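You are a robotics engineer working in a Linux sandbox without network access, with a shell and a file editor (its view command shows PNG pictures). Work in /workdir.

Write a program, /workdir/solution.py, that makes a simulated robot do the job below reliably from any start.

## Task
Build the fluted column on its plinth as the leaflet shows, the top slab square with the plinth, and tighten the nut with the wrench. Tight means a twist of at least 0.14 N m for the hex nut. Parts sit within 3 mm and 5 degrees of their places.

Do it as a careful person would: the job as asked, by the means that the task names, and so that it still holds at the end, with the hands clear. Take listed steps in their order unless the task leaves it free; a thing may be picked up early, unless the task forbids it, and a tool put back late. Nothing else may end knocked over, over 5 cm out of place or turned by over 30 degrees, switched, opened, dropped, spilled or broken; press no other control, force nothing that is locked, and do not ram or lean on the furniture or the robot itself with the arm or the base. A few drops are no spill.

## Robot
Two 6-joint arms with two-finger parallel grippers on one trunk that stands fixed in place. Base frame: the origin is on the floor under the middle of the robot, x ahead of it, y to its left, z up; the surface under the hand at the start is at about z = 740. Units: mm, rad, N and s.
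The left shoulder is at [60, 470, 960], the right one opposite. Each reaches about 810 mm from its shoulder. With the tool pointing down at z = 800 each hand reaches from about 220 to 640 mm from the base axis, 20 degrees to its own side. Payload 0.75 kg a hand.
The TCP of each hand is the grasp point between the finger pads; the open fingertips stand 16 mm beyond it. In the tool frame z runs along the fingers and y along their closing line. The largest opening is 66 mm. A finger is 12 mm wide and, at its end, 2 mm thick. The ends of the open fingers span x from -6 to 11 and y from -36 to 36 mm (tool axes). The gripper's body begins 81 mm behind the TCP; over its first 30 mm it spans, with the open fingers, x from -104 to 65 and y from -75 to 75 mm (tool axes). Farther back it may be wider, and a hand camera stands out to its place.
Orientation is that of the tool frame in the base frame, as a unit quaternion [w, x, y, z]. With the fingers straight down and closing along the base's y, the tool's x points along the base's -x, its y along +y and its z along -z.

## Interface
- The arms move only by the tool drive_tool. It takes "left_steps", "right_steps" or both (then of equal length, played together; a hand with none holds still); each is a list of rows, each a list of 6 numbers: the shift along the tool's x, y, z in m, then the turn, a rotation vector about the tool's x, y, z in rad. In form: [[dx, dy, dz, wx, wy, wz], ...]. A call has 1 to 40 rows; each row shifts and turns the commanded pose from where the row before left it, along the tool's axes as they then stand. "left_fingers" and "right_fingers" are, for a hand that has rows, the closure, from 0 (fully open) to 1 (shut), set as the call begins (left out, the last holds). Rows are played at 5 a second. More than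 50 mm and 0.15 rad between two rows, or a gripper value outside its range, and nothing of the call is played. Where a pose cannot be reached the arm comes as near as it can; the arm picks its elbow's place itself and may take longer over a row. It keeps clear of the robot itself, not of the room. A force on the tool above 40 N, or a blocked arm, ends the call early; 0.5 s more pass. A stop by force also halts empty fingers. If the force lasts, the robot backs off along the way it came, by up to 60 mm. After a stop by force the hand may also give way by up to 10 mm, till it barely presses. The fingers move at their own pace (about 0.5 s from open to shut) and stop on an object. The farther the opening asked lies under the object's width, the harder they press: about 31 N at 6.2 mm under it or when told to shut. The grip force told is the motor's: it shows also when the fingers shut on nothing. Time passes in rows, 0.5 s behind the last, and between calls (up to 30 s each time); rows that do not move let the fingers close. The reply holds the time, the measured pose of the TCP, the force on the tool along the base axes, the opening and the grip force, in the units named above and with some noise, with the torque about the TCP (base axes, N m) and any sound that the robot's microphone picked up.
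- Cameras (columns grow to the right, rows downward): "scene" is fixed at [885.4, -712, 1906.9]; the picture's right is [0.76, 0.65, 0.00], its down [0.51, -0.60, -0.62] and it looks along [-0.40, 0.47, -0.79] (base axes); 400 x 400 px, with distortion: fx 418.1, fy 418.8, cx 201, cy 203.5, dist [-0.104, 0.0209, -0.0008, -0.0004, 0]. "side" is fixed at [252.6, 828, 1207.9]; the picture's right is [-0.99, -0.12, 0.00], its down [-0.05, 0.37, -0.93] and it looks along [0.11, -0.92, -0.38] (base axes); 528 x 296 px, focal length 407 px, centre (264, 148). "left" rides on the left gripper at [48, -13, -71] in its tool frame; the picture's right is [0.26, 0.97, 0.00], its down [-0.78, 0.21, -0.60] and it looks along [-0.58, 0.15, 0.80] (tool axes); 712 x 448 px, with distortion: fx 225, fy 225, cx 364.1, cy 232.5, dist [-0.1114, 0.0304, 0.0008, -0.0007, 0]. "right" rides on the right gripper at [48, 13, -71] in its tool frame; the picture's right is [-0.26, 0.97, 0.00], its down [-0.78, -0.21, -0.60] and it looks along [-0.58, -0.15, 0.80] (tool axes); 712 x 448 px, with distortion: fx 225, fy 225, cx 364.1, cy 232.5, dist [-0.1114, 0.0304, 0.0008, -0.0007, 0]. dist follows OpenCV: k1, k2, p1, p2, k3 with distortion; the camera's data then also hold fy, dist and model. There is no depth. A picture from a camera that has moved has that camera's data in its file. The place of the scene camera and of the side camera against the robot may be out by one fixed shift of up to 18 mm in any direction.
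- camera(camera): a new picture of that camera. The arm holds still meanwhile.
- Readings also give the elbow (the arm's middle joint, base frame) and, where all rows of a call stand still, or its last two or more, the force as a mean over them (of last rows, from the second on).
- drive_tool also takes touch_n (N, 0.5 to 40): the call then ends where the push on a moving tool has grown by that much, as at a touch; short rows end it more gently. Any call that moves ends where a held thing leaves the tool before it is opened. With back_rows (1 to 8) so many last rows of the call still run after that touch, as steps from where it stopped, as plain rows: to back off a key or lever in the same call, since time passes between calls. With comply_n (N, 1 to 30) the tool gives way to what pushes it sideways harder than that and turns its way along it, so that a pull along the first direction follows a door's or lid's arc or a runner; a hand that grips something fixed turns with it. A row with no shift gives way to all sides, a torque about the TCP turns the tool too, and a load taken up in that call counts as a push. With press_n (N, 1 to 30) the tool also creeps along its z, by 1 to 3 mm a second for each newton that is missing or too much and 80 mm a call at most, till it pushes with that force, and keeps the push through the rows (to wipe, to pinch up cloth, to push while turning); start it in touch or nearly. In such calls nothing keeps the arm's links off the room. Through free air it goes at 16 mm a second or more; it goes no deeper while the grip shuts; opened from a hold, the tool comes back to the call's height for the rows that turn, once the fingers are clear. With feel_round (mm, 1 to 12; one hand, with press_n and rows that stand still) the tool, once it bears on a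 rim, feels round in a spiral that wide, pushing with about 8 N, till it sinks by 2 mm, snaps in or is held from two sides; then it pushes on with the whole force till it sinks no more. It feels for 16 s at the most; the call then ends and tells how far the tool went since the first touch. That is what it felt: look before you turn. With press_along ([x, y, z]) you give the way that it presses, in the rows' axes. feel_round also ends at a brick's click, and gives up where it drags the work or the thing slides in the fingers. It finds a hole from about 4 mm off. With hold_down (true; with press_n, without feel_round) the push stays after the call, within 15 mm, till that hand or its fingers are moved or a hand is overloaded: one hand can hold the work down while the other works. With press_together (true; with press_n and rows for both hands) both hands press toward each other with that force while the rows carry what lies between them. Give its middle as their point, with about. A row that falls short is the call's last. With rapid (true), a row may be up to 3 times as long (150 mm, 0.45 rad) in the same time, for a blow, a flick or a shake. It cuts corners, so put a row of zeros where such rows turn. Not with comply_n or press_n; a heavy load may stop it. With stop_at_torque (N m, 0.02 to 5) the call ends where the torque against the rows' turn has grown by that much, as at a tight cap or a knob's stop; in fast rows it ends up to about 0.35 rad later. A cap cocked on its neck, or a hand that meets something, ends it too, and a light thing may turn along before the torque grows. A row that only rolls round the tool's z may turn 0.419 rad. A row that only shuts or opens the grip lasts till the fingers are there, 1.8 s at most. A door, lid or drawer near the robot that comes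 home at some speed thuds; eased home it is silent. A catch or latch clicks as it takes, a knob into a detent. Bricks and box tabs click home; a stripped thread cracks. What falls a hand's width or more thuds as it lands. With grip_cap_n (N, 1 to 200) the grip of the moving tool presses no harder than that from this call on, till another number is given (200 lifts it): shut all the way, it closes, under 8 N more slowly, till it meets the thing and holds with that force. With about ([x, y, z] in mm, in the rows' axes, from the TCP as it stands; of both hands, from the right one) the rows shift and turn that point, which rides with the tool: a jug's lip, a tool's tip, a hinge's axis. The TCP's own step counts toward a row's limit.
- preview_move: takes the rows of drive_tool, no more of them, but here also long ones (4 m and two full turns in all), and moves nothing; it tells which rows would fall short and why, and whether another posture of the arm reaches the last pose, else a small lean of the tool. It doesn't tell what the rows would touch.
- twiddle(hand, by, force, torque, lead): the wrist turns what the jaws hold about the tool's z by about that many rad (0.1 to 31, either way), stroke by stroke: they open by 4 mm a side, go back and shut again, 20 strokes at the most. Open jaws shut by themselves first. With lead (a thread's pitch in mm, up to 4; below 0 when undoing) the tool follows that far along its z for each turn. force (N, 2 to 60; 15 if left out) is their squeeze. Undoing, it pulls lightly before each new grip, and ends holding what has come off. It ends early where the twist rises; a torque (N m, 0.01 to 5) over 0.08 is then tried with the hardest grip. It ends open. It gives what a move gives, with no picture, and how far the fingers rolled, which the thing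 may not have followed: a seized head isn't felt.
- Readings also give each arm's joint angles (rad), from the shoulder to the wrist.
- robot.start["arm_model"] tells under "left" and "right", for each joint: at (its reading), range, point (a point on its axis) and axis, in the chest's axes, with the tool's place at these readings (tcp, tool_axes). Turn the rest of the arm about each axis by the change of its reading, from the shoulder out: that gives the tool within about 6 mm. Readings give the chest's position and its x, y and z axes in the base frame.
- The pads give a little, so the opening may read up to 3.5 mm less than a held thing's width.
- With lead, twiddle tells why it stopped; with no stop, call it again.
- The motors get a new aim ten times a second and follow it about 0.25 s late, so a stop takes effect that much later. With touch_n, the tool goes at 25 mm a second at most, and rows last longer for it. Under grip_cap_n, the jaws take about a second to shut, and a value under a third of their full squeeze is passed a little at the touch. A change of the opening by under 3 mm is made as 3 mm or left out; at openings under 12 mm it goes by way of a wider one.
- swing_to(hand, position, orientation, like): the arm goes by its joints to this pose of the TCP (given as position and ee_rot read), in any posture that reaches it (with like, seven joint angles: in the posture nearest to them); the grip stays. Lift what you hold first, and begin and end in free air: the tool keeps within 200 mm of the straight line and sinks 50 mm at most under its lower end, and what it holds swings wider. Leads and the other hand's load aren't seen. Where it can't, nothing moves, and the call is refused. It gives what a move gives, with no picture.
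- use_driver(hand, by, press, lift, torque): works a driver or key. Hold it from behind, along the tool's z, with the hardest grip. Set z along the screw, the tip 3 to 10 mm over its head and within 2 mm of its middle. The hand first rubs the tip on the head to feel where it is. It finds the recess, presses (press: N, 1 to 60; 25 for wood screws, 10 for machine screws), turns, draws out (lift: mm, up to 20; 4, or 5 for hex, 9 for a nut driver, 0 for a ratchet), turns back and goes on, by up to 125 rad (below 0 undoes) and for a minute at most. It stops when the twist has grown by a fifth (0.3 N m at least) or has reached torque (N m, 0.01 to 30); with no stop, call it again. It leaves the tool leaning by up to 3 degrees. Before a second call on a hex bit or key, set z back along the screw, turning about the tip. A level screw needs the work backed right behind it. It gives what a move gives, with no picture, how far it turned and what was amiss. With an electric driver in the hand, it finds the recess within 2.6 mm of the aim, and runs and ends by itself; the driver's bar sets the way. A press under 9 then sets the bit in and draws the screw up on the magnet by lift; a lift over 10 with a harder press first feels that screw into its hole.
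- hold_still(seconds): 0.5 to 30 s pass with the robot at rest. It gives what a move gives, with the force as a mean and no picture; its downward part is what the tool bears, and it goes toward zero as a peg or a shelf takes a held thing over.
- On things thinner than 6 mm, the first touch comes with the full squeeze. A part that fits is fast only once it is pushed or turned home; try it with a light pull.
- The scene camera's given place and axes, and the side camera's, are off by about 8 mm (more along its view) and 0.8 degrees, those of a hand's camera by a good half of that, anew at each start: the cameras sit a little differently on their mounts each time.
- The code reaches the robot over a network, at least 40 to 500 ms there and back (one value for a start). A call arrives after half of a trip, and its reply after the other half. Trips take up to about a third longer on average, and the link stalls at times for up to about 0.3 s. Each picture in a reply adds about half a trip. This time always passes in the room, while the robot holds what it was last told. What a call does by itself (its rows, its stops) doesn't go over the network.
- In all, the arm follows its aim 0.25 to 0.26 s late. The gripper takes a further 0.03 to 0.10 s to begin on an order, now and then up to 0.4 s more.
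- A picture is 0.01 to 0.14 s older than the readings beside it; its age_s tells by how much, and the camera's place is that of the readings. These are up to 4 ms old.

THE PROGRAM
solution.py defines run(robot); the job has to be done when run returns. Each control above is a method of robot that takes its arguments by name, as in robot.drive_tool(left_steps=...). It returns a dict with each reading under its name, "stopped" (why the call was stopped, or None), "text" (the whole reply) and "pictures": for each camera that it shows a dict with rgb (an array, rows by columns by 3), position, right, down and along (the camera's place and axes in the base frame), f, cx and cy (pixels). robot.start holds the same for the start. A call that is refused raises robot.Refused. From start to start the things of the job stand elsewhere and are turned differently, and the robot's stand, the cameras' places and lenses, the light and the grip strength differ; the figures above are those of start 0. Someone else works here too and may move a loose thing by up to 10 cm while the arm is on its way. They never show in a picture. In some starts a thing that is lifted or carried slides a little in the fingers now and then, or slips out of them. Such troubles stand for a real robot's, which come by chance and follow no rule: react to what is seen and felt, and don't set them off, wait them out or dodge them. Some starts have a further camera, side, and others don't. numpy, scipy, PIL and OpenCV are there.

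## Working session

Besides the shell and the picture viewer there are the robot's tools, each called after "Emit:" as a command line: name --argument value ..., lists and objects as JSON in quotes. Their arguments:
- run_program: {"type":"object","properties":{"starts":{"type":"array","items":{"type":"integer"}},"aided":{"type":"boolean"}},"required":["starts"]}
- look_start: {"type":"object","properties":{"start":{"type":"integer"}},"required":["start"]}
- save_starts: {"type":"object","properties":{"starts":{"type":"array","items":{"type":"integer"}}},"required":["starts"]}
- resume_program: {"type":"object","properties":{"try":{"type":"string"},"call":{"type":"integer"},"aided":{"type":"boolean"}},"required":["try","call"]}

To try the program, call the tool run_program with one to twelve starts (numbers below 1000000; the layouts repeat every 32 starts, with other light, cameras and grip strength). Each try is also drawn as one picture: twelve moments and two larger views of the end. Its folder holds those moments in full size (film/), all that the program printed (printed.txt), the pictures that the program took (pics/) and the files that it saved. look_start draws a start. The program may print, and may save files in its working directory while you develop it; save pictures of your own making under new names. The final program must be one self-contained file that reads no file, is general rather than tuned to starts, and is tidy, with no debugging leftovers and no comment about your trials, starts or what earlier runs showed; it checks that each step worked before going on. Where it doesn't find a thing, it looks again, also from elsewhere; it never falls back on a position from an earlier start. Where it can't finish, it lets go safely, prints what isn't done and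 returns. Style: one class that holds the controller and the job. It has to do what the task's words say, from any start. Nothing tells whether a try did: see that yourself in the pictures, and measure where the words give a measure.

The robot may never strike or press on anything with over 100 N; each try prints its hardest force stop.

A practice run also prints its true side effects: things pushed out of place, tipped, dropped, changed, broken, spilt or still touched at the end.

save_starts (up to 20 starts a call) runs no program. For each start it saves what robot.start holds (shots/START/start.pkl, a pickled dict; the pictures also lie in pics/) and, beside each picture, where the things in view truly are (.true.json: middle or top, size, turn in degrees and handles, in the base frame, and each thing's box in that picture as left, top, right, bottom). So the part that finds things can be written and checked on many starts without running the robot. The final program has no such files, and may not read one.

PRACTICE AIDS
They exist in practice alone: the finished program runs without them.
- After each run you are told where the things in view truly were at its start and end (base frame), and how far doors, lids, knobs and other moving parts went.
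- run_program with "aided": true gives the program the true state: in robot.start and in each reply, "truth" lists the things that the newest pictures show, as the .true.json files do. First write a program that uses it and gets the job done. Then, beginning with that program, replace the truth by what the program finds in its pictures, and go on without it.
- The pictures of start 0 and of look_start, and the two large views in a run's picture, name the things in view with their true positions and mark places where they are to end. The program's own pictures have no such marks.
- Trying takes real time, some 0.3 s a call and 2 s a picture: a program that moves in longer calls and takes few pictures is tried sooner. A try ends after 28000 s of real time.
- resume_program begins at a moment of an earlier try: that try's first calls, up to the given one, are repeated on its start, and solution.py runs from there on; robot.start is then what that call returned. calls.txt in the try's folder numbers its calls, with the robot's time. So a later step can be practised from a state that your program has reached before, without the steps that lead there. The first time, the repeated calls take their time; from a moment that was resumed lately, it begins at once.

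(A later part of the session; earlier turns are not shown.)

```bash
cd /workdir; cat src/50_ctrl.py
```

```text
# ---------------------------------------------------------------- the controller and the job

class Trouble(Exception):
    """A step that did not work out."""


class Part:
    """A thing of the job: where it is, or how it sits in a hand; fitted is its place in the column, once it is there."""

    def __init__(self, kind, pose):
        self.kind, self.pose, self.home, self.in_hand, self.fitted = kind, pose, pose, None, None


STILL, ROW_UNITS = [0.0] * 6, np.array([1000, 1000, 1000, 1, 1, 1])
LIFT, TAKE_PLAY, PUT_PLAY = 25.0, 6.5, 2.5
SEEN = 0.35
AWKWARD, LIGHT_GRIP, NUT_CLEAR = 6.0, 5.0, 28.0
ROLL_STIFFNESS, ROLL_FRICTION = 10.4, 0.03
# The twist aimed at, and the least turn from finger-tight after which it is believed.
TIGHT, TIGHT_TURN = 0.21, deg(68)
# Tightening drags the top of the column round a little, so slab and strap are laid this far ahead.
DRAG = deg(2.0)
SMALLEST_STEP = deg([0.10, 0.06, 0.14, 0.3, 0.25, 0.3])
MOST_LAG = deg([0.3, 0.7, 0.7, 0.6, 0.6, 0.6])
LANDING_SPREAD = deg([0.06, 0.04, 0.08, 0.18, 0.15, 0.15])
# Poses of the left hand, mirrored for the right: x, y, z, the way it leans, how far, and its roll (degrees).
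PARK = (300, 400, 1100, -15, 15, 0)
SURVEY = [(260, 570, 1050, -75, 35, 75), (460, 520, 1110, 120, 0, 135), (370, 440, 1070, 90, 15, -180),
          (520, 80, 1080, -90, 50, 0), (260, 160, 1080, -15, 55, 180), (250, 70, 1060, -15, 5, 15),
          (620, 220, 1070, -45, 30, 180), (580, 480, 1080, -60, 30, -135), (550, 480, 1080, -75, 65, 180),
          (390, 350, 1110, -30, 40, 180)]


def posture(hand, x, y, z, way, lean, roll):
    s = SIDE[hand]
    return inverse(hand, shift(x, y * s, z) @ rot_z(deg(way) * s) @ rot_y(-deg(lean)) @ rot_z(deg(roll) * s) @ DOWN)


def alike(kind, pose):
    return [pose @ rot_z(2 * np.pi * k / kind.turns) for k in range(kind.turns)]


def rows_along(start, poses):
    """Rows through these poses, and where they end.  The robot reads four decimals, so each row mends the last."""
    rows = []
    for T in poses:
        rows.append(np.round(pose_twist(inv(start) @ T) / ROW_UNITS, 4).tolist())
        start = start @ twist_pose(rows[-1] * ROW_UNITS)
    return rows, start


class ColumnBuilder:
    """Moves the two arms, looks through their cameras and builds the column."""

    def __init__(self, robot):
        self.robot = robot
        self.reply = robot.start
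        self.rng = np.random.default_rng(0)
        self.errors = {hand: np.zeros(12) for hand in SIDE}
        self.command = {hand: self.read_joints(hand) for hand in SIDE}
        self.aim = {hand: forward(hand, self.command[hand]) for hand in SIDE}
        self.adrift = {hand: True for hand in SIDE}
        self.lag = {hand: np.zeros((2, 6)) for hand in SIDE}
        self.rising = {hand: np.zeros(6, bool) for hand in SIDE}
        self.held = {hand: None for hand in SIDE}
        self.trail = {hand: [] for hand in SIDE}
        self.setbacks = 0
        self.parts, self.fixtures, self.table = [], [Part(UNSEEN, np.eye(4))], TABLE
        self.local = np.eye(4)
        self.snug, self.turned, self.tight = False, 0.0, False

    # ------------------------------------------------------------ readings

    def read_joints(self, hand):
        """The motors' angles, from the joint readings and the finer reading of the tool's pose."""
        q = np.delete(np.array(self.reply[hand + "_joint angles"], float), 2)
        w, x, y, z = self.reply[hand + "_ee_rot"]
        T = forward(hand, q)
        miss = np.r_[self.reply[hand + "_position"] - T[:3, 3],
                     (Rotation.from_quat([x, y, z, w]) * Rotation.from_matrix(T[:3, :3].T)).as_rotvec()]
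        weight = np.array([10, 10, 10, 1500, 1500, 1500.0])
        J = jacobian(hand, q) * weight[:, None]
        return q + np.linalg.solve(J.T @ J + 1200.0 ** 2 * np.eye(6), J.T @ (miss * weight))

    def joints(self, hand):
        return self.read_joints(hand) + self.errors[hand][:6]

    def tool(self, hand):
        return forward(hand, self.joints(hand))

    def width(self, hand):
        return float(self.reply[hand + "_width"])

    # ------------------------------------------------------------ motion

    def rest_error(self, hand, q, rising):
        """Where a joint comes to rest against its command, after rising or falling to q."""
        forearm = np.sin(q[1] + q[2])
        lever = 0.42 * np.sin(q[1] + 0.196) + 0.3 * forearm
        down = deg([0.12, 4.83 * lever - 0.13, 0.86 * forearm, 0.27, 0.26, 0.14]) + self.lag[hand][0]
        up = deg([-0.2, 1.37 * lever - 0.48, 0.48 * forearm - 0.44, -0.21, -0.16, -0.22]) + self.lag[hand][1]
        return np.where(rising, up, down)

    def play(self, hand, commands, rest=0, **options):
        """Plays commanded joint angles, in shorter rows where they lie far apart, then so many rows of rest."""
        poses = []
        for last, q in zip([self.command[hand], *commands], commands):
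            length, angle = gap(forward(hand, last), forward(hand, q))
            count = int(max(length / 46, angle / 0.14, np.abs(q - last).max() / 0.3)) + 1
            poses += [forward(hand, step) for step in np.linspace(last, q, count + 1)[1:]]
        rows, self.aim[hand] = rows_along(self.aim[hand], poses)
        rows += [STILL] * rest
        for first in range(0, len(rows), 40):
            self.reply = self.robot.drive_tool(**{hand + "_steps": rows[first:first + 40]}, **options)
            if self.reply["stopped"] or any("out of reach" in key for key in self.reply):
                self.command[hand], self.adrift[hand] = self.read_joints(hand), True
                raise Trouble(f"the {hand} arm was stopped: {self.reply['stopped'] or 'out of reach'}")
        if len(commands):
            self.command[hand] = commands[-1]

    def commands_for(self, hand, path):
        """Commands under which the joints, with their friction, pass through these true angles."""
        commands, last, command = [], self.joints(hand), self.command[hand]
        rising, moved = self.rising[hand].copy(), np.zeros(6, bool)
        for q in path:
            going = np.abs(q - last) > np.where(moved & (rising == (q > last)), 1e-9, SMALLEST_STEP / 2)
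            rising, moved, last = np.where(going, q > last, rising), moved | going, np.where(going, q, last)
            command = np.where(going, q - self.errors[hand][:6] - self.rest_error(hand, q, rising), command)
            commands.append(np.clip(command, JOINT_LOW + 0.01, JOINT_HIGH - 0.01))
        return commands, rising, moved

    def track(self, hand, path, rest=0, learn=True, **options):
        """Moves through true joint angles, one a row, and learns how far the joints lag."""
        if self.adrift[hand]:
            self.anchor(hand)
        commands, rising, moved = self.commands_for(hand, path)
        self.rising[hand] = rising
        self.play(hand, commands, rest, **options)
        if learn:
            miss = np.clip(self.joints(hand) - path[-1], -deg(0.8), deg(0.8))
            self.lag[hand][rising.astype(int), np.arange(6)] += 0.35 * miss * moved
            self.lag[hand] = np.clip(self.lag[hand], -MOST_LAG, MOST_LAG)

    def timed(self, hand, waypoints, room):
        """Joint angles a row apart along the waypoints: slow at each corner and where room is scarce."""
        path = []
        for a, b in zip(waypoints, waypoints[1:]):
            shares = np.linspace(0, 1, int(np.abs(b - a) @ JOINT_LEVERS / 8) + 3)
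            Q = a + (b - a) * shares[:, None]
            points = body_points(hand, Q, room.balls)[0]
            stride = np.linalg.norm(np.diff(points, axis=0), axis=2).max(1)
            along = np.cumsum(stride) - stride / 2
            R = batch_frames(hand, Q)[2]
            angle = np.linalg.norm(np.diff(R, axis=0), axis=(1, 2)) / np.sqrt(2)
            speed = np.minimum(np.clip(room.clearance(Q)[1:] * 1.1, 12, 44), 5 + 3.2 * np.sqrt(np.minimum(along, stride.sum() - along)))
            clock = np.r_[0, np.cumsum(np.maximum(stride / speed, angle / 0.13) + 1e-6)]
            path += [a + (b - a) * share for share in np.interp(np.linspace(0, clock[-1], int(clock[-1]) + 2)[1:], clock, shares)]
        return path

    def standing(self, without=(), sunk=0.0):
        """The solids of everything that stands or lies about, the table and its fixtures sunk by so much."""
        return (moved([TABLE_TOP], shift(z=self.table - sunk)) + [ROBOT_STAND]
                + [s for part in self.fixtures for s in moved(part.kind.solids, shift(z=-sunk) @ part.pose)]
                + [s for part in self.resting(without) for s in moved(part.kind.solids, part.pose)])

    def resting(self, without=()):
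        return [part for part in self.parts if part not in without and part.in_hand is None]

    def room(self, hand):
        other, balls = OTHER[hand], hand_balls(hand, self.width(hand))
        solids = self.standing() + arm_solids(other, self.joints(other), self.width(other))
        load, other_load = self.held[hand], self.held[other]
        if load:
            balls = np.vstack([balls, np.c_[apply(load.in_hand, load.kind.balls[:, :3]), load.kind.balls[:, 3]]])
        if other_load:
            solids += moved(other_load.kind.solids, self.tool(other) @ other_load.in_hand)
        return Room(hand, balls, solids)

    def allowed(self, hand, path):
        """Whether the robot itself would follow these true joint angles."""
        picks = path[::-(-len(path) // 38)] + path[-1:]
        rows = rows_along(self.aim[hand], [forward(hand, q) for q in self.commands_for(hand, picks)[0]])[0]
        return "every row is in reach" in self.robot.preview_move(**{hand + "_steps": rows})

    def travel(self, hand, goal, rest=2):
        """Goes to these true joint angles by a way that is clear of everything known."""
        for margin in 28, 36, 18, 10:
            if self.adrift[hand]:
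                self.anchor(hand)
            room = self.room(hand)
            waypoints = room.path(self.joints(hand), goal, self.rng, margin)
            path = self.timed(hand, waypoints, room) if waypoints else None
            if path and self.allowed(hand, path):
                self.trail[hand] = []
                return self.track(hand, path, rest)
        raise Trouble(f"the {hand} arm found no way")

    def park(self, hand):
        if np.abs(self.joints(hand) - posture(hand, *PARK)).max() > 0.1:
            self.travel(hand, posture(hand, *PARK), rest=0)

    def slide(self, hand, *poses, speed=8.0, rest=0, **options):
        """Moves the tool straight from pose to pose, speed mm a row, and notes the way back."""
        way = [self.tool(hand)]
        self.trail[hand] = self.trail[hand] + way + list(poses[:-1])
        for T in poses:
            length, angle = gap(way[-1], T)
            count = int(max(length / speed, angle / (0.012 * speed))) + 1
            shares = np.linspace(0, 1, count + 1)[1:]
            if count > 2:
                shares = np.r_[shares[:-1], 1 - 0.35 / count, 1]
            way += [between(way[-1], T, share) for share in shares]
        path = inverse(hand, np.array(way))
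        if np.isnan(path).any() or np.abs(np.diff(path, axis=0)).max() > 1.5:
            raise Trouble(f"the {hand} arm cannot reach that far")
        self.track(hand, list(path[1:]), rest, **options)

    def withdraw(self, hand, *poses, speed=7.0, rest=0):
        """Leaves a narrow place through these poses, or else by the way that the tool came."""
        way_out = list(poses) or self.trail[hand][::-1]
        try:
            if way_out:
                self.slide(hand, *way_out, speed=speed, rest=rest)
        finally:
            self.trail[hand] = way_out[-1:]
        self.trail[hand] = []

    def swivel(self, hand, axis, tool, start, stop, sink=0.0, step=deg(6.5), rest=1, **options):
        """Turns the tool, given in the axes of a pose, about that pose's z from one angle to another."""
        count = int(abs(stop - start) / step) + 1
        shares = np.r_[np.linspace(0, 1, count + 1)[1:-1], 1 - 0.35 / count, 1]
        path = inverse(hand, np.array([axis @ shift(z=-sink * s) @ rot_z(start + (stop - start) * s) @ tool for s in shares]))
        if np.isnan(path).any():
            raise Trouble(f"the {hand} arm cannot turn that far")
        self.track(hand, list(path), rest, learn=False, **options)

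    def settle(self, hand, T, focus, allowed, tries=10, learn=True):
        """Nudges single joints until a frame on the tool is where tool pose T has it; returns what is still amiss.

        allowed: how far (mm, degrees) it may be off along and about its own axes."""
        weight = 1 / np.r_[allowed[:3], deg(allowed[3:])]
        for attempt in range(tries + 1):
            q = self.joints(hand)
            now = forward(hand, q) @ focus
            miss = pose_twist(inv(now) @ T @ focus)
            if np.linalg.norm(miss * weight) < 1.3 + 0.09 * attempt or attempt == tries:
                return miss
            J = jacobian(hand, q)
            J[:3] += np.cross(J[3:].T, now[:3, 3] - forward(hand, q)[:3, 3]).T
            J, miss = np.vstack([now[:3, :3].T @ J[:3], now[:3, :3].T @ J[3:]]) * weight[:, None], miss * weight
            choices = []
            for chosen in map(np.array, itertools.product([False, True], repeat=6)):
                if chosen.any():
                    part = J[:, chosen]
                    step = np.zeros(6)
                    step[chosen] = np.linalg.solve(part.T @ part + 1000 * np.eye(chosen.sum()), part.T @ miss)
                    step = np.where(chosen, np.sign(step) * np.maximum(np.abs(step), SMALLEST_STEP), 0)
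                    choices.append((((miss - J @ step) ** 2).sum() + ((J * LANDING_SPREAD * chosen) ** 2).sum(), step))
            self.track(hand, [q + min(choices, key=lambda choice: choice[0])[1]], 1, learn)

    def fingers(self, hand, width, rest=1, **options):
        """Opens or shuts the fingers to this width; 0 grips."""
        self.play(hand, [], rest, **{hand + "_fingers": float(np.clip(1 - width / OPEN, 0, 1))}, **options)

    def anchor(self, hand):
        """Swings to where the arm already is, which makes its command known exactly."""
        q = self.read_joints(hand)
        q = q - self.rest_error(hand, q, self.rising[hand]) / 2 - self.rest_error(hand, q, ~self.rising[hand]) / 2
        T = forward(hand, q)
        x, y, z, w = Rotation.from_matrix(T[:3, :3]).as_quat()
        self.reply = self.robot.swing_to(hand=hand, position=T[:3, 3].tolist(), orientation=[w, x, y, z],
                                         like=np.insert(q, 2, 0.0).tolist())
        self.command[hand], self.aim[hand], self.adrift[hand] = q, T, False

    # ------------------------------------------------------------ looking

    def picture(self, hand):
        shot = self.robot.camera(camera=hand)["pictures"][hand]
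        return View(hand, shot, {h: self.read_joints(h) for h in SIDE}, {h: self.width(h) for h in SIDE}, self.errors)

    def tour(self, stops):
        """Pictures of the whole table from above, by each hand in turn."""
        views = []
        for hand in SIDE:
            self.park(OTHER[hand])
            for stop in stops:
                try:
                    self.travel(hand, posture(hand, *stop))
                except Trouble:
                    continue
                views.append(self.picture(hand))
            self.park(hand)
        return views

    def calibrate(self):
        for hand in SIDE:
            q, rise = self.joints(hand), np.clip(1090 - self.tool(hand)[2, 3], 10, 150) / 520
            self.track(hand, list(np.linspace(q, q + np.array([0, -1.4, 0.9, 0, 0.2, 0]) * rise, 8)[1:]), learn=False)
        views = self.tour(SURVEY)
        self.errors, agreeing = calibrate_arms(views)
        if agreeing < 300:
            raise Trouble("the pictures do not tell how the arms stand")
        for view in views:
            view.adopt(self.errors)
        return views

    def vantage(self, hand, point, distance, elevation=(20, 60), way=None, keep_off=(), unlike=()):
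        """Joint angles from which this hand's camera sees the point well; None if there are none.

        way: the favoured direction from the point to the camera; unlike: eyes whose directions add little."""
        count, s = 1500, SIDE[hand]
        axes = turns(2, self.rng.uniform(0, 2 * np.pi, count)) @ turns(1, deg(90 + self.rng.uniform(*elevation, count)))
        sight = axes[:, :, 2]
        eyes = point - sight * distance * self.rng.uniform(0.9, 1.6, (count, 1))
        poses = np.tile(np.eye(4), (count, 1, 1))
        poses[:, :3, :3] = (axes @ turns(2, self.rng.uniform(-np.pi, np.pi, count)) @ turns(1, deg(17.0) * np.ones(count))
                            @ turns(0, self.rng.uniform(-0.3, 0.3, count) + 0.08 * s))
        poses[:, :3, 3] = eyes - poses[:, :3, :3] @ MOUNT[hand][:3, 3]
        Q = inverse(hand, poses)
        spare = ease(Q)
        cost = (np.where(spare > 0.08, 0.1 / (np.abs(spare) + 0.01), np.inf) + 1.5 * np.linalg.norm(eyes - point, axis=1) / distance
                + np.nan_to_num(np.abs(Q - self.joints(hand))) @ JOINT_LEVERS / 1500)
        if way is not None:
            cost += 1.5 * (sight @ unit(way))
        for eye in unlike:
            cost += 3 * np.maximum(sight @ unit(point - eye), 0) ** 4
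        best = np.argsort(cost)[:250]
        best = best[np.isfinite(cost[best])]
        if not len(best):
            return None
        room = self.room(hand)
        room.solids += list(keep_off)
        lines = point - sight[best, None] * np.linspace(24, distance * 0.8, 16)[:, None]
        cost = (cost[best] + np.where(room.clearance(Q[best], 31) > 30, 0, np.inf)
                + 3 * (clearances(lines, 0.0, room.solids, 5).min(1) < 3))
        return Q[best[cost.argmin()]] if np.isfinite(cost.min()) else None

    def look_at(self, hand, point, distance, **wishes):
        """Takes this hand to a vantage and a picture from there; None if it finds none."""
        for attempt in range(3):
            q = self.vantage(hand, np.array(point, float), distance * 1.25 ** attempt, **wishes)
            if q is not None:
                try:
                    self.travel(hand, q)
                    return self.picture(hand)
                except Trouble:
                    pass
        return None

    def blockers(self, without=()):
        return [(part.kind.mesh, part.pose) for part in self.resting(without) + self.fixtures if part.kind is not UNSEEN]
```

```bash
cd /workdir; cat src/60_carry.py
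```

```text
    # ------------------------------------------------------------ planning a carry

    def loose(self, kind=None):
        return [part for part in self.parts if (kind is None or part.kind is kind) and part.fitted is None]

    def whim(self, kind):
        """Random extra costs for a kind's grasps, so that what went wrong is tried in another way."""
        return self.rng.uniform(0, min(self.setbacks, 3), len(kind.grasps)) + self.rng.uniform(0, min(self.setbacks, 3))

    def takes(self, part, ignoring=()):
        """Stations for taking a part from where it lies."""
        solids = self.standing([part, *ignoring], sunk=4) + moved(part.kind.solids, part.pose)
        return [Station(hand, part.kind, [shift(z=LIFT) @ pose, pose], solids, TAKE_PLAY, self.whim(part.kind))
                for hand in SIDE for pose in alike(part.kind, part.pose)]

    def puts(self, part, ways, ignoring=()):
        """Stations for bringing a part along one of these ways, each a list of its poses and an extra cost."""
        solids, balls = self.standing([part, *ignoring], sunk=4), part.kind.balls
        loose = [s for other in self.loose() if other not in (part, *ignoring) for s in moved(other.kind.solids, other.pose)]
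        return [Station(hand, part.kind, way, solids, PUT_PLAY, extra) for way, extra in ways for hand in SIDE
                if clearances(apply(way[1], balls[:, :3]), balls[:, 3], loose, 9).min() > 4]

    def free_spots(self, part, away):
        """Bare places on the table for a part, at least that far from the plinth, each with a cost for being cramped."""
        spots = at_height(self.bare, self.plinth.pose[2, 3])
        radius = np.linalg.norm((part.kind.mesh.points - part.kind.mesh.middle)[:, :2], axis=1).max()
        solids = self.standing([part])[1:]
        room = np.minimum(clearances(spots + 6 * UP, radius, solids, 90), 0.6 * clearances(spots + 120 * UP, radius, solids, 150))
        keep = (room > 22) & (np.linalg.norm(spots - self.plinth.pose[:3, 3], axis=1) > away)
        keep &= self.bare_margin > radius + 20
        return zip(spots[keep], 60 / room[keep])

    def staged(self, part, takes, puts=None, away=140, ignoring=()):
        """The cheapest carry to a bare place, from which another grasp leads on to one of the puts."""
        kind, solids = part.kind, self.standing([part, *ignoring], sunk=4)
        own = np.array([hold.cost for hold in kind.grasps])
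        ends = [cheapest(stations, len(own)) for stations in (takes, puts) if stations is not None]
        if not all(np.isfinite(list(end.values())).any() for end in ends):
            return None
        options = []
        for (spot, cramped), yaw in itertools.product(self.free_spots(part, away), np.arange(0, 360 / kind.turns, 30)):
            rest = shift(*spot) @ rot_z(deg(yaw)) @ shift(*-kind.mesh.middle[:2])
            around = solids + moved(kind.solids, rest)
            stops = [Station(hand, kind, [shift(z=LIFT) @ pose] * 2 + [pose], around, TAKE_PLAY)
                     for hand in SIDE for pose in alike(kind, rest)]
            bound = sum(min((stop.bound + end[stop.hand] + own).min() for stop in stops) for end in ends)
            options.append((bound + cramped, cramped, stops))
        best = None
        for bound, cramped, stops in sorted(options, key=lambda option: option[0])[:60]:
            if bound + 0.7 >= (best.cost if best else np.inf):
                break
            legs = [best_carry(takes, stops, 60)] + ([best_carry(stops, puts, 60)] if puts else [])
            if all(legs) and sum(leg.cost for leg in legs) + cramped < (best.cost if best else np.inf):
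                best = legs[0]
                best.cost, best.staged = sum(leg.cost for leg in legs) + cramped, True
        return best

    def route(self, part, ways, ignoring=(), regrip=1.5):
        """The next carry that gets a part onto one of these ways, or nearer to that; None if there is none."""
        takes, puts = self.takes(part, ignoring), self.puts(part, ways, ignoring)
        direct = best_carry(takes, puts)
        if not puts or (direct and direct.cost < AWKWARD + regrip):
            return direct
        staged = self.staged(part, takes, puts, ignoring=ignoring)
        return staged if staged and (not direct or staged.cost + regrip < direct.cost) else direct

    def in_the_way(self, part, ways):
        """The loose parts that have to go before this one can be carried; none if that would not help."""
        ends = np.array([part.pose[:3, 3], ways[0][0][-1][:3, 3]])
        near = sorted((other for other in self.loose() if other is not part),
                      key=lambda other: np.linalg.norm(ends - other.pose[:3, 3] - other.kind.height / 2 * UP, axis=1).min() - other.kind.height)[:5]
        groups = itertools.chain(*(itertools.combinations(near, count) for count in (1, 2)), [near])
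        if self.route(part, ways, near, regrip=np.inf):
            return next((group for group in groups if self.route(part, ways, group, regrip=np.inf)), near)
        return []

    # ------------------------------------------------------------ carrying

    def sight(self, view):
        """How far the column so far seems moved in this picture, by what is left of the arm's errors."""
        column = [(part.kind.mesh, part.pose) for part in self.parts if part.fitted is not None]
        others = [(part.kind.mesh, view.tools[hand] @ part.in_hand) for hand, part in self.held.items() if part]
        others += [(part.kind.mesh, part.pose) for part in self.loose() if part.in_hand is None]
        pivot = self.on_plinth(np.clip(view.eye[2] - TABLE - 100, 0, ROD_TOP))
        fit = fit_pose(joined(column, pivot), pivot, [view], [1.5, 1.5, 1.0, 0.002, 0.002, 0.003], (7, 4, 2.5), others)
        return fit.pose @ inv(pivot) if fit.score > 0.3 and fit.count > 40 else np.eye(4)

    def check(self, part, views, slack, depth):
        """Fits a part's pose to close pictures, which have to show it within about so many mm across and in height."""
        mesh = part.kind.mesh
        fit = fit_on_level(mesh, part.pose, views, slack, depth, 0.001 if is_level(part.pose) else 1.5 / mesh.radius,
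                           0.02 + 0.7 / mesh.radius, (10, 5, 3), self.blockers([part]))
        if fit.score < 0.35:
            raise Trouble(f"the {part.kind.name} is not where it was expected")
        part.pose = fit.pose @ (rot_z(heading(inv(fit.pose) @ part.pose)) if part.kind.turns == ROUND else np.eye(4))
        return fit

    def take(self, part, carry, lift=LIFT):
        """Picks the part up, after two close looks at it."""
        hand, hold = carry.hand, carry.grasp
        self.park(OTHER[hand])
        self.fingers(hand, hold.width + 2 * carry.play)
        part.pose = carry.start
        self.travel(hand, inverse(hand, part.pose @ hold.tool @ shift(z=-BACK_OFF)))
        views = [self.picture(hand)]
        self.check(part, views, 2.0, 0.7)
        self.slide(hand, part.pose @ hold.tool @ shift(z=-18), rest=2)
        views.append(self.picture(hand))
        self.check(part, views, 1.2, 1.5)
        T = part.pose @ hold.tool
        self.slide(hand, T, speed=4, rest=1)
        self.settle(hand, T, shift(*TIP), [1.2, 0.9, 0.9, 1.5, 2, 1.5], tries=4, learn=False)
        self.fingers(hand, 0, rest=2)
        if not -4.5 < self.width(hand) - hold.width < 4:
            raise Trouble(f"the {part.kind.name} is not between the fingers")
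        part.in_hand = inv(self.tool(hand)) @ part.pose
        part.in_hand[1, 3] -= apply(part.in_hand @ hold.tool, TIP)[1]
        part.fitted, self.held[hand] = None, part
        self.withdraw(hand, shift(z=lift) @ self.tool(hand))

    def gauge(self, hand, within=0.8):
        """Finds how the load sits in the fingers; the other hand looks too if it has slid and the own camera leaves doubt."""
        part, views = self.held[hand], [self.picture(hand)]
        mesh, expected, others = part.kind.mesh, part.in_hand, self.blockers()
        pivot = inv(expected) @ shift(*TIP)
        loosely = spread_about(pivot, [1.5, 0.7, 2.0, 0.06, 0.06, 0.06])
        slid = [expected @ pivot @ twist_pose(step * sign) @ inv(pivot) for step in np.diag([0, 0, 5, 0.15, 0.15, 0.15])[2:] for sign in (-1, 1)]
        firm = fit_pose(mesh, expected, views, spread_about(pivot, [0.6, 0.5, 0.6, 0.025, 0.004, 0.025]), (8, 4, 3), others, carrier=hand)
        fit = best_fit(mesh, [expected] + slid, views, loosely, others, hand)
        fit = firm if firm.score > max(0.45, fit.score - 0.03) else fit
        part.in_hand = fit.pose
        self.local = self.sight(views[0])
        for attempt in range(2):
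            if fit is firm or (fit.score > 0.45 and fit.doubt[:2].max() < within):
                break
            view = self.look_at(OTHER[hand], apply(self.tool(hand) @ fit.pose, mesh.middle * 0.5), 130 + mesh.radius / 2,
                                unlike=[view.eye for view in views])
            if view:
                view.move(self.local @ inv(self.sight(view)))
                views.append(view)
                fit = best_fit(mesh, [fit.pose, expected] + slid, views, loosely, others, hand)
                part.in_hand = fit.pose
        if fit.score < 0.3:
            raise Trouble(f"the {part.kind.name} is not to be seen in the hand")
        if part.kind.turns == ROUND:
            part.in_hand = part.in_hand @ rot_z(heading(inv(part.in_hand) @ expected))
        return fit

    def guide(self, hand, poses, allowed, speed=5.0, tries=10, touching=False):
        """Brings the load straight through these poses; returns what is still amiss at the last, in its own axes."""
        part = self.held[hand]
        way = [self.local @ pose @ inv(part.in_hand) for pose in poses]
        self.slide(hand, *way, speed=speed, rest=1, learn=not touching)
        return self.settle(hand, way[-1], part.in_hand, allowed, tries, learn=not touching)

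    def load_pose(self, hand):
        return inv(self.local) @ self.tool(hand) @ self.held[hand].in_hand

    def convey(self, hand, way):
        """Takes the load to the second pose of its way and finds how it sits in the hand."""
        tool = inv(self.held[hand].in_hand)
        self.travel(hand, inverse(hand, way[0] @ tool))
        if gap(*way[:2])[0] > 1:
            self.slide(hand, way[1] @ tool, speed=14, rest=2)
        self.gauge(hand)

    def release(self, hand, resting, play=PUT_PLAY + 1):
        part = self.held[hand]
        part.pose, part.in_hand, self.held[hand] = resting, None, None
        self.trail[hand] = [self.tool(hand) @ shift(z=-BACK_OFF)]
        self.fingers(hand, self.width(hand) + 2 * play, rest=3)
        self.withdraw(hand, rest=2)

    def let_go(self, hand, resting):
        """Opens the fingers a little, backs them off the load, and returns how far from that pose it has come to rest."""
        part, released = self.held[hand], self.load_pose(hand)
        self.release(hand, resting)
        view = self.picture(hand)
        view.move(inv(self.sight(view)))
        starts = [between(resting, released, share) for share in np.linspace(0, 1, int(gap(resting, released)[0] / 6) + 2)]
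        fit = best_fit(part.kind.mesh, starts, [view], [1.2, 1.2, 1.5, 0.02, 0.02, 0.04], self.blockers([part]))
        if fit.score < 0.3:
            raise Trouble(f"the {part.kind.name} did not stay where it was put")
        part.pose = fit.pose
        return pose_twist(inv(resting) @ fit.pose)

    def set_down(self, hand, way):
        self.convey(hand, way)
        self.local = np.eye(4)
        self.guide(hand, [shift(z=6) @ way[-1]], [3, 3, 1.5, 0.5, 0.5, 3], tries=5)
        self.guide(hand, way[-1:], [3, 3, 1.2, 0.8, 0.8, 3], speed=2, tries=2, touching=True)
        self.let_go(hand, way[-1])

    def unload(self, hand):
        """Sets the load down in the grasp that it has: where it came from, or else on a bare place."""
        part = self.held[hand]
        as_held = Record(grasps=[Record(tool=inv(part.in_hand), width=self.width(hand))])
        places = [(shift(*spot) @ rot_z(yaw) @ shift(*-part.kind.mesh.middle[:2]), cramped)
                  for (spot, cramped), yaw in itertools.product(self.free_spots(part, 140), deg(np.arange(0, 360, 30)))]
        solids = self.standing(sunk=4)
        stations = [Station(hand, as_held, [shift(z=LIFT) @ pose] * 2 + [pose], solids, PUT_PLAY, extra)
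                    for pose, extra in places + [(part.home, -20 if part.kind is SPANNER else 20)]]
        for station in sorted(stations, key=lambda station: station.bound[0])[:80]:
            if np.isfinite(station.bound[0]) and np.isfinite(station.cost(0)):
                return self.set_down(hand, station.way)
        raise Trouble(f"there is no place to set the {part.kind.name} down")

    def set_aside(self, group):
        """Carries one of these parts to a bare place; False if none of them can be carried."""
        for part in group:
            carry = self.staged(part, self.takes(part), away=260)
            if carry:
                self.take(part, carry)
                self.set_down(carry.hand, carry.way)
                return True
        return False

    def tug_clear(self, part):
        """Drags a part that is hemmed in, by whatever of it the fingers can reach, to where there is more room."""
        ends, balls = Record(grasps=getattr(part.kind, "tugs", [])), part.kind.balls
        around, solids = self.standing([part])[1:], self.standing([part], sunk=4)
        takes = [Station(hand, ends, [part.pose], solids, 3.0, self.whim(ends)) for hand in SIDE if ends.grasps]
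        puts = []
        for step, length in itertools.product(at_height(circle(1, 16), 0), (45, 80)):
            way = [shift(*step * length * share) @ part.pose for share in np.linspace(0, 1, 6)]
            room = np.array([clearances(apply(pose, balls[:, :3]), balls[:, 3], around, 60).min() for pose in way])
            tall = clearances(apply(way[-1], part.kind.mesh.middle) + 120 * UP, 0.0, around, 110)
            if takes and room.min() > min(room[0], 5) - 0.5 and room[-1] > 18:
                puts += [Station(hand, ends, way, solids, 3.0, 60 / room[-1] + 300 / max(tall, 1) + length / 50) for hand in SIDE]
        carry = best_carry(takes, puts)
        if not carry:
            raise Trouble(f"there is no way to carry the {part.kind.name}")
        self.take(part, carry, lift=2)
        self.local = np.eye(4)
        self.slide(carry.hand, shift(*(carry.way[-1] - carry.start)[:3, 3]) @ self.tool(carry.hand), speed=5, learn=False)
        self.let_go(carry.hand, self.load_pose(carry.hand))

    def bring(self, part, ways):
        """Fetches a part onto one of these ways, clearing the way or changing the grasp first where need be."""
        regrip = 1.5
        for attempt in range(5):
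            carry = self.route(part, ways, regrip=regrip)
            if not carry:
                if not self.set_aside(self.in_the_way(part, ways)):
                    self.tug_clear(part)
                continue
            self.take(part, carry)
            if not carry.staged:
                self.convey(carry.hand, carry.way)
                return carry
            self.set_down(carry.hand, carry.way)
            regrip += 5
        raise Trouble(f"the {part.kind.name} could not be fetched")
```

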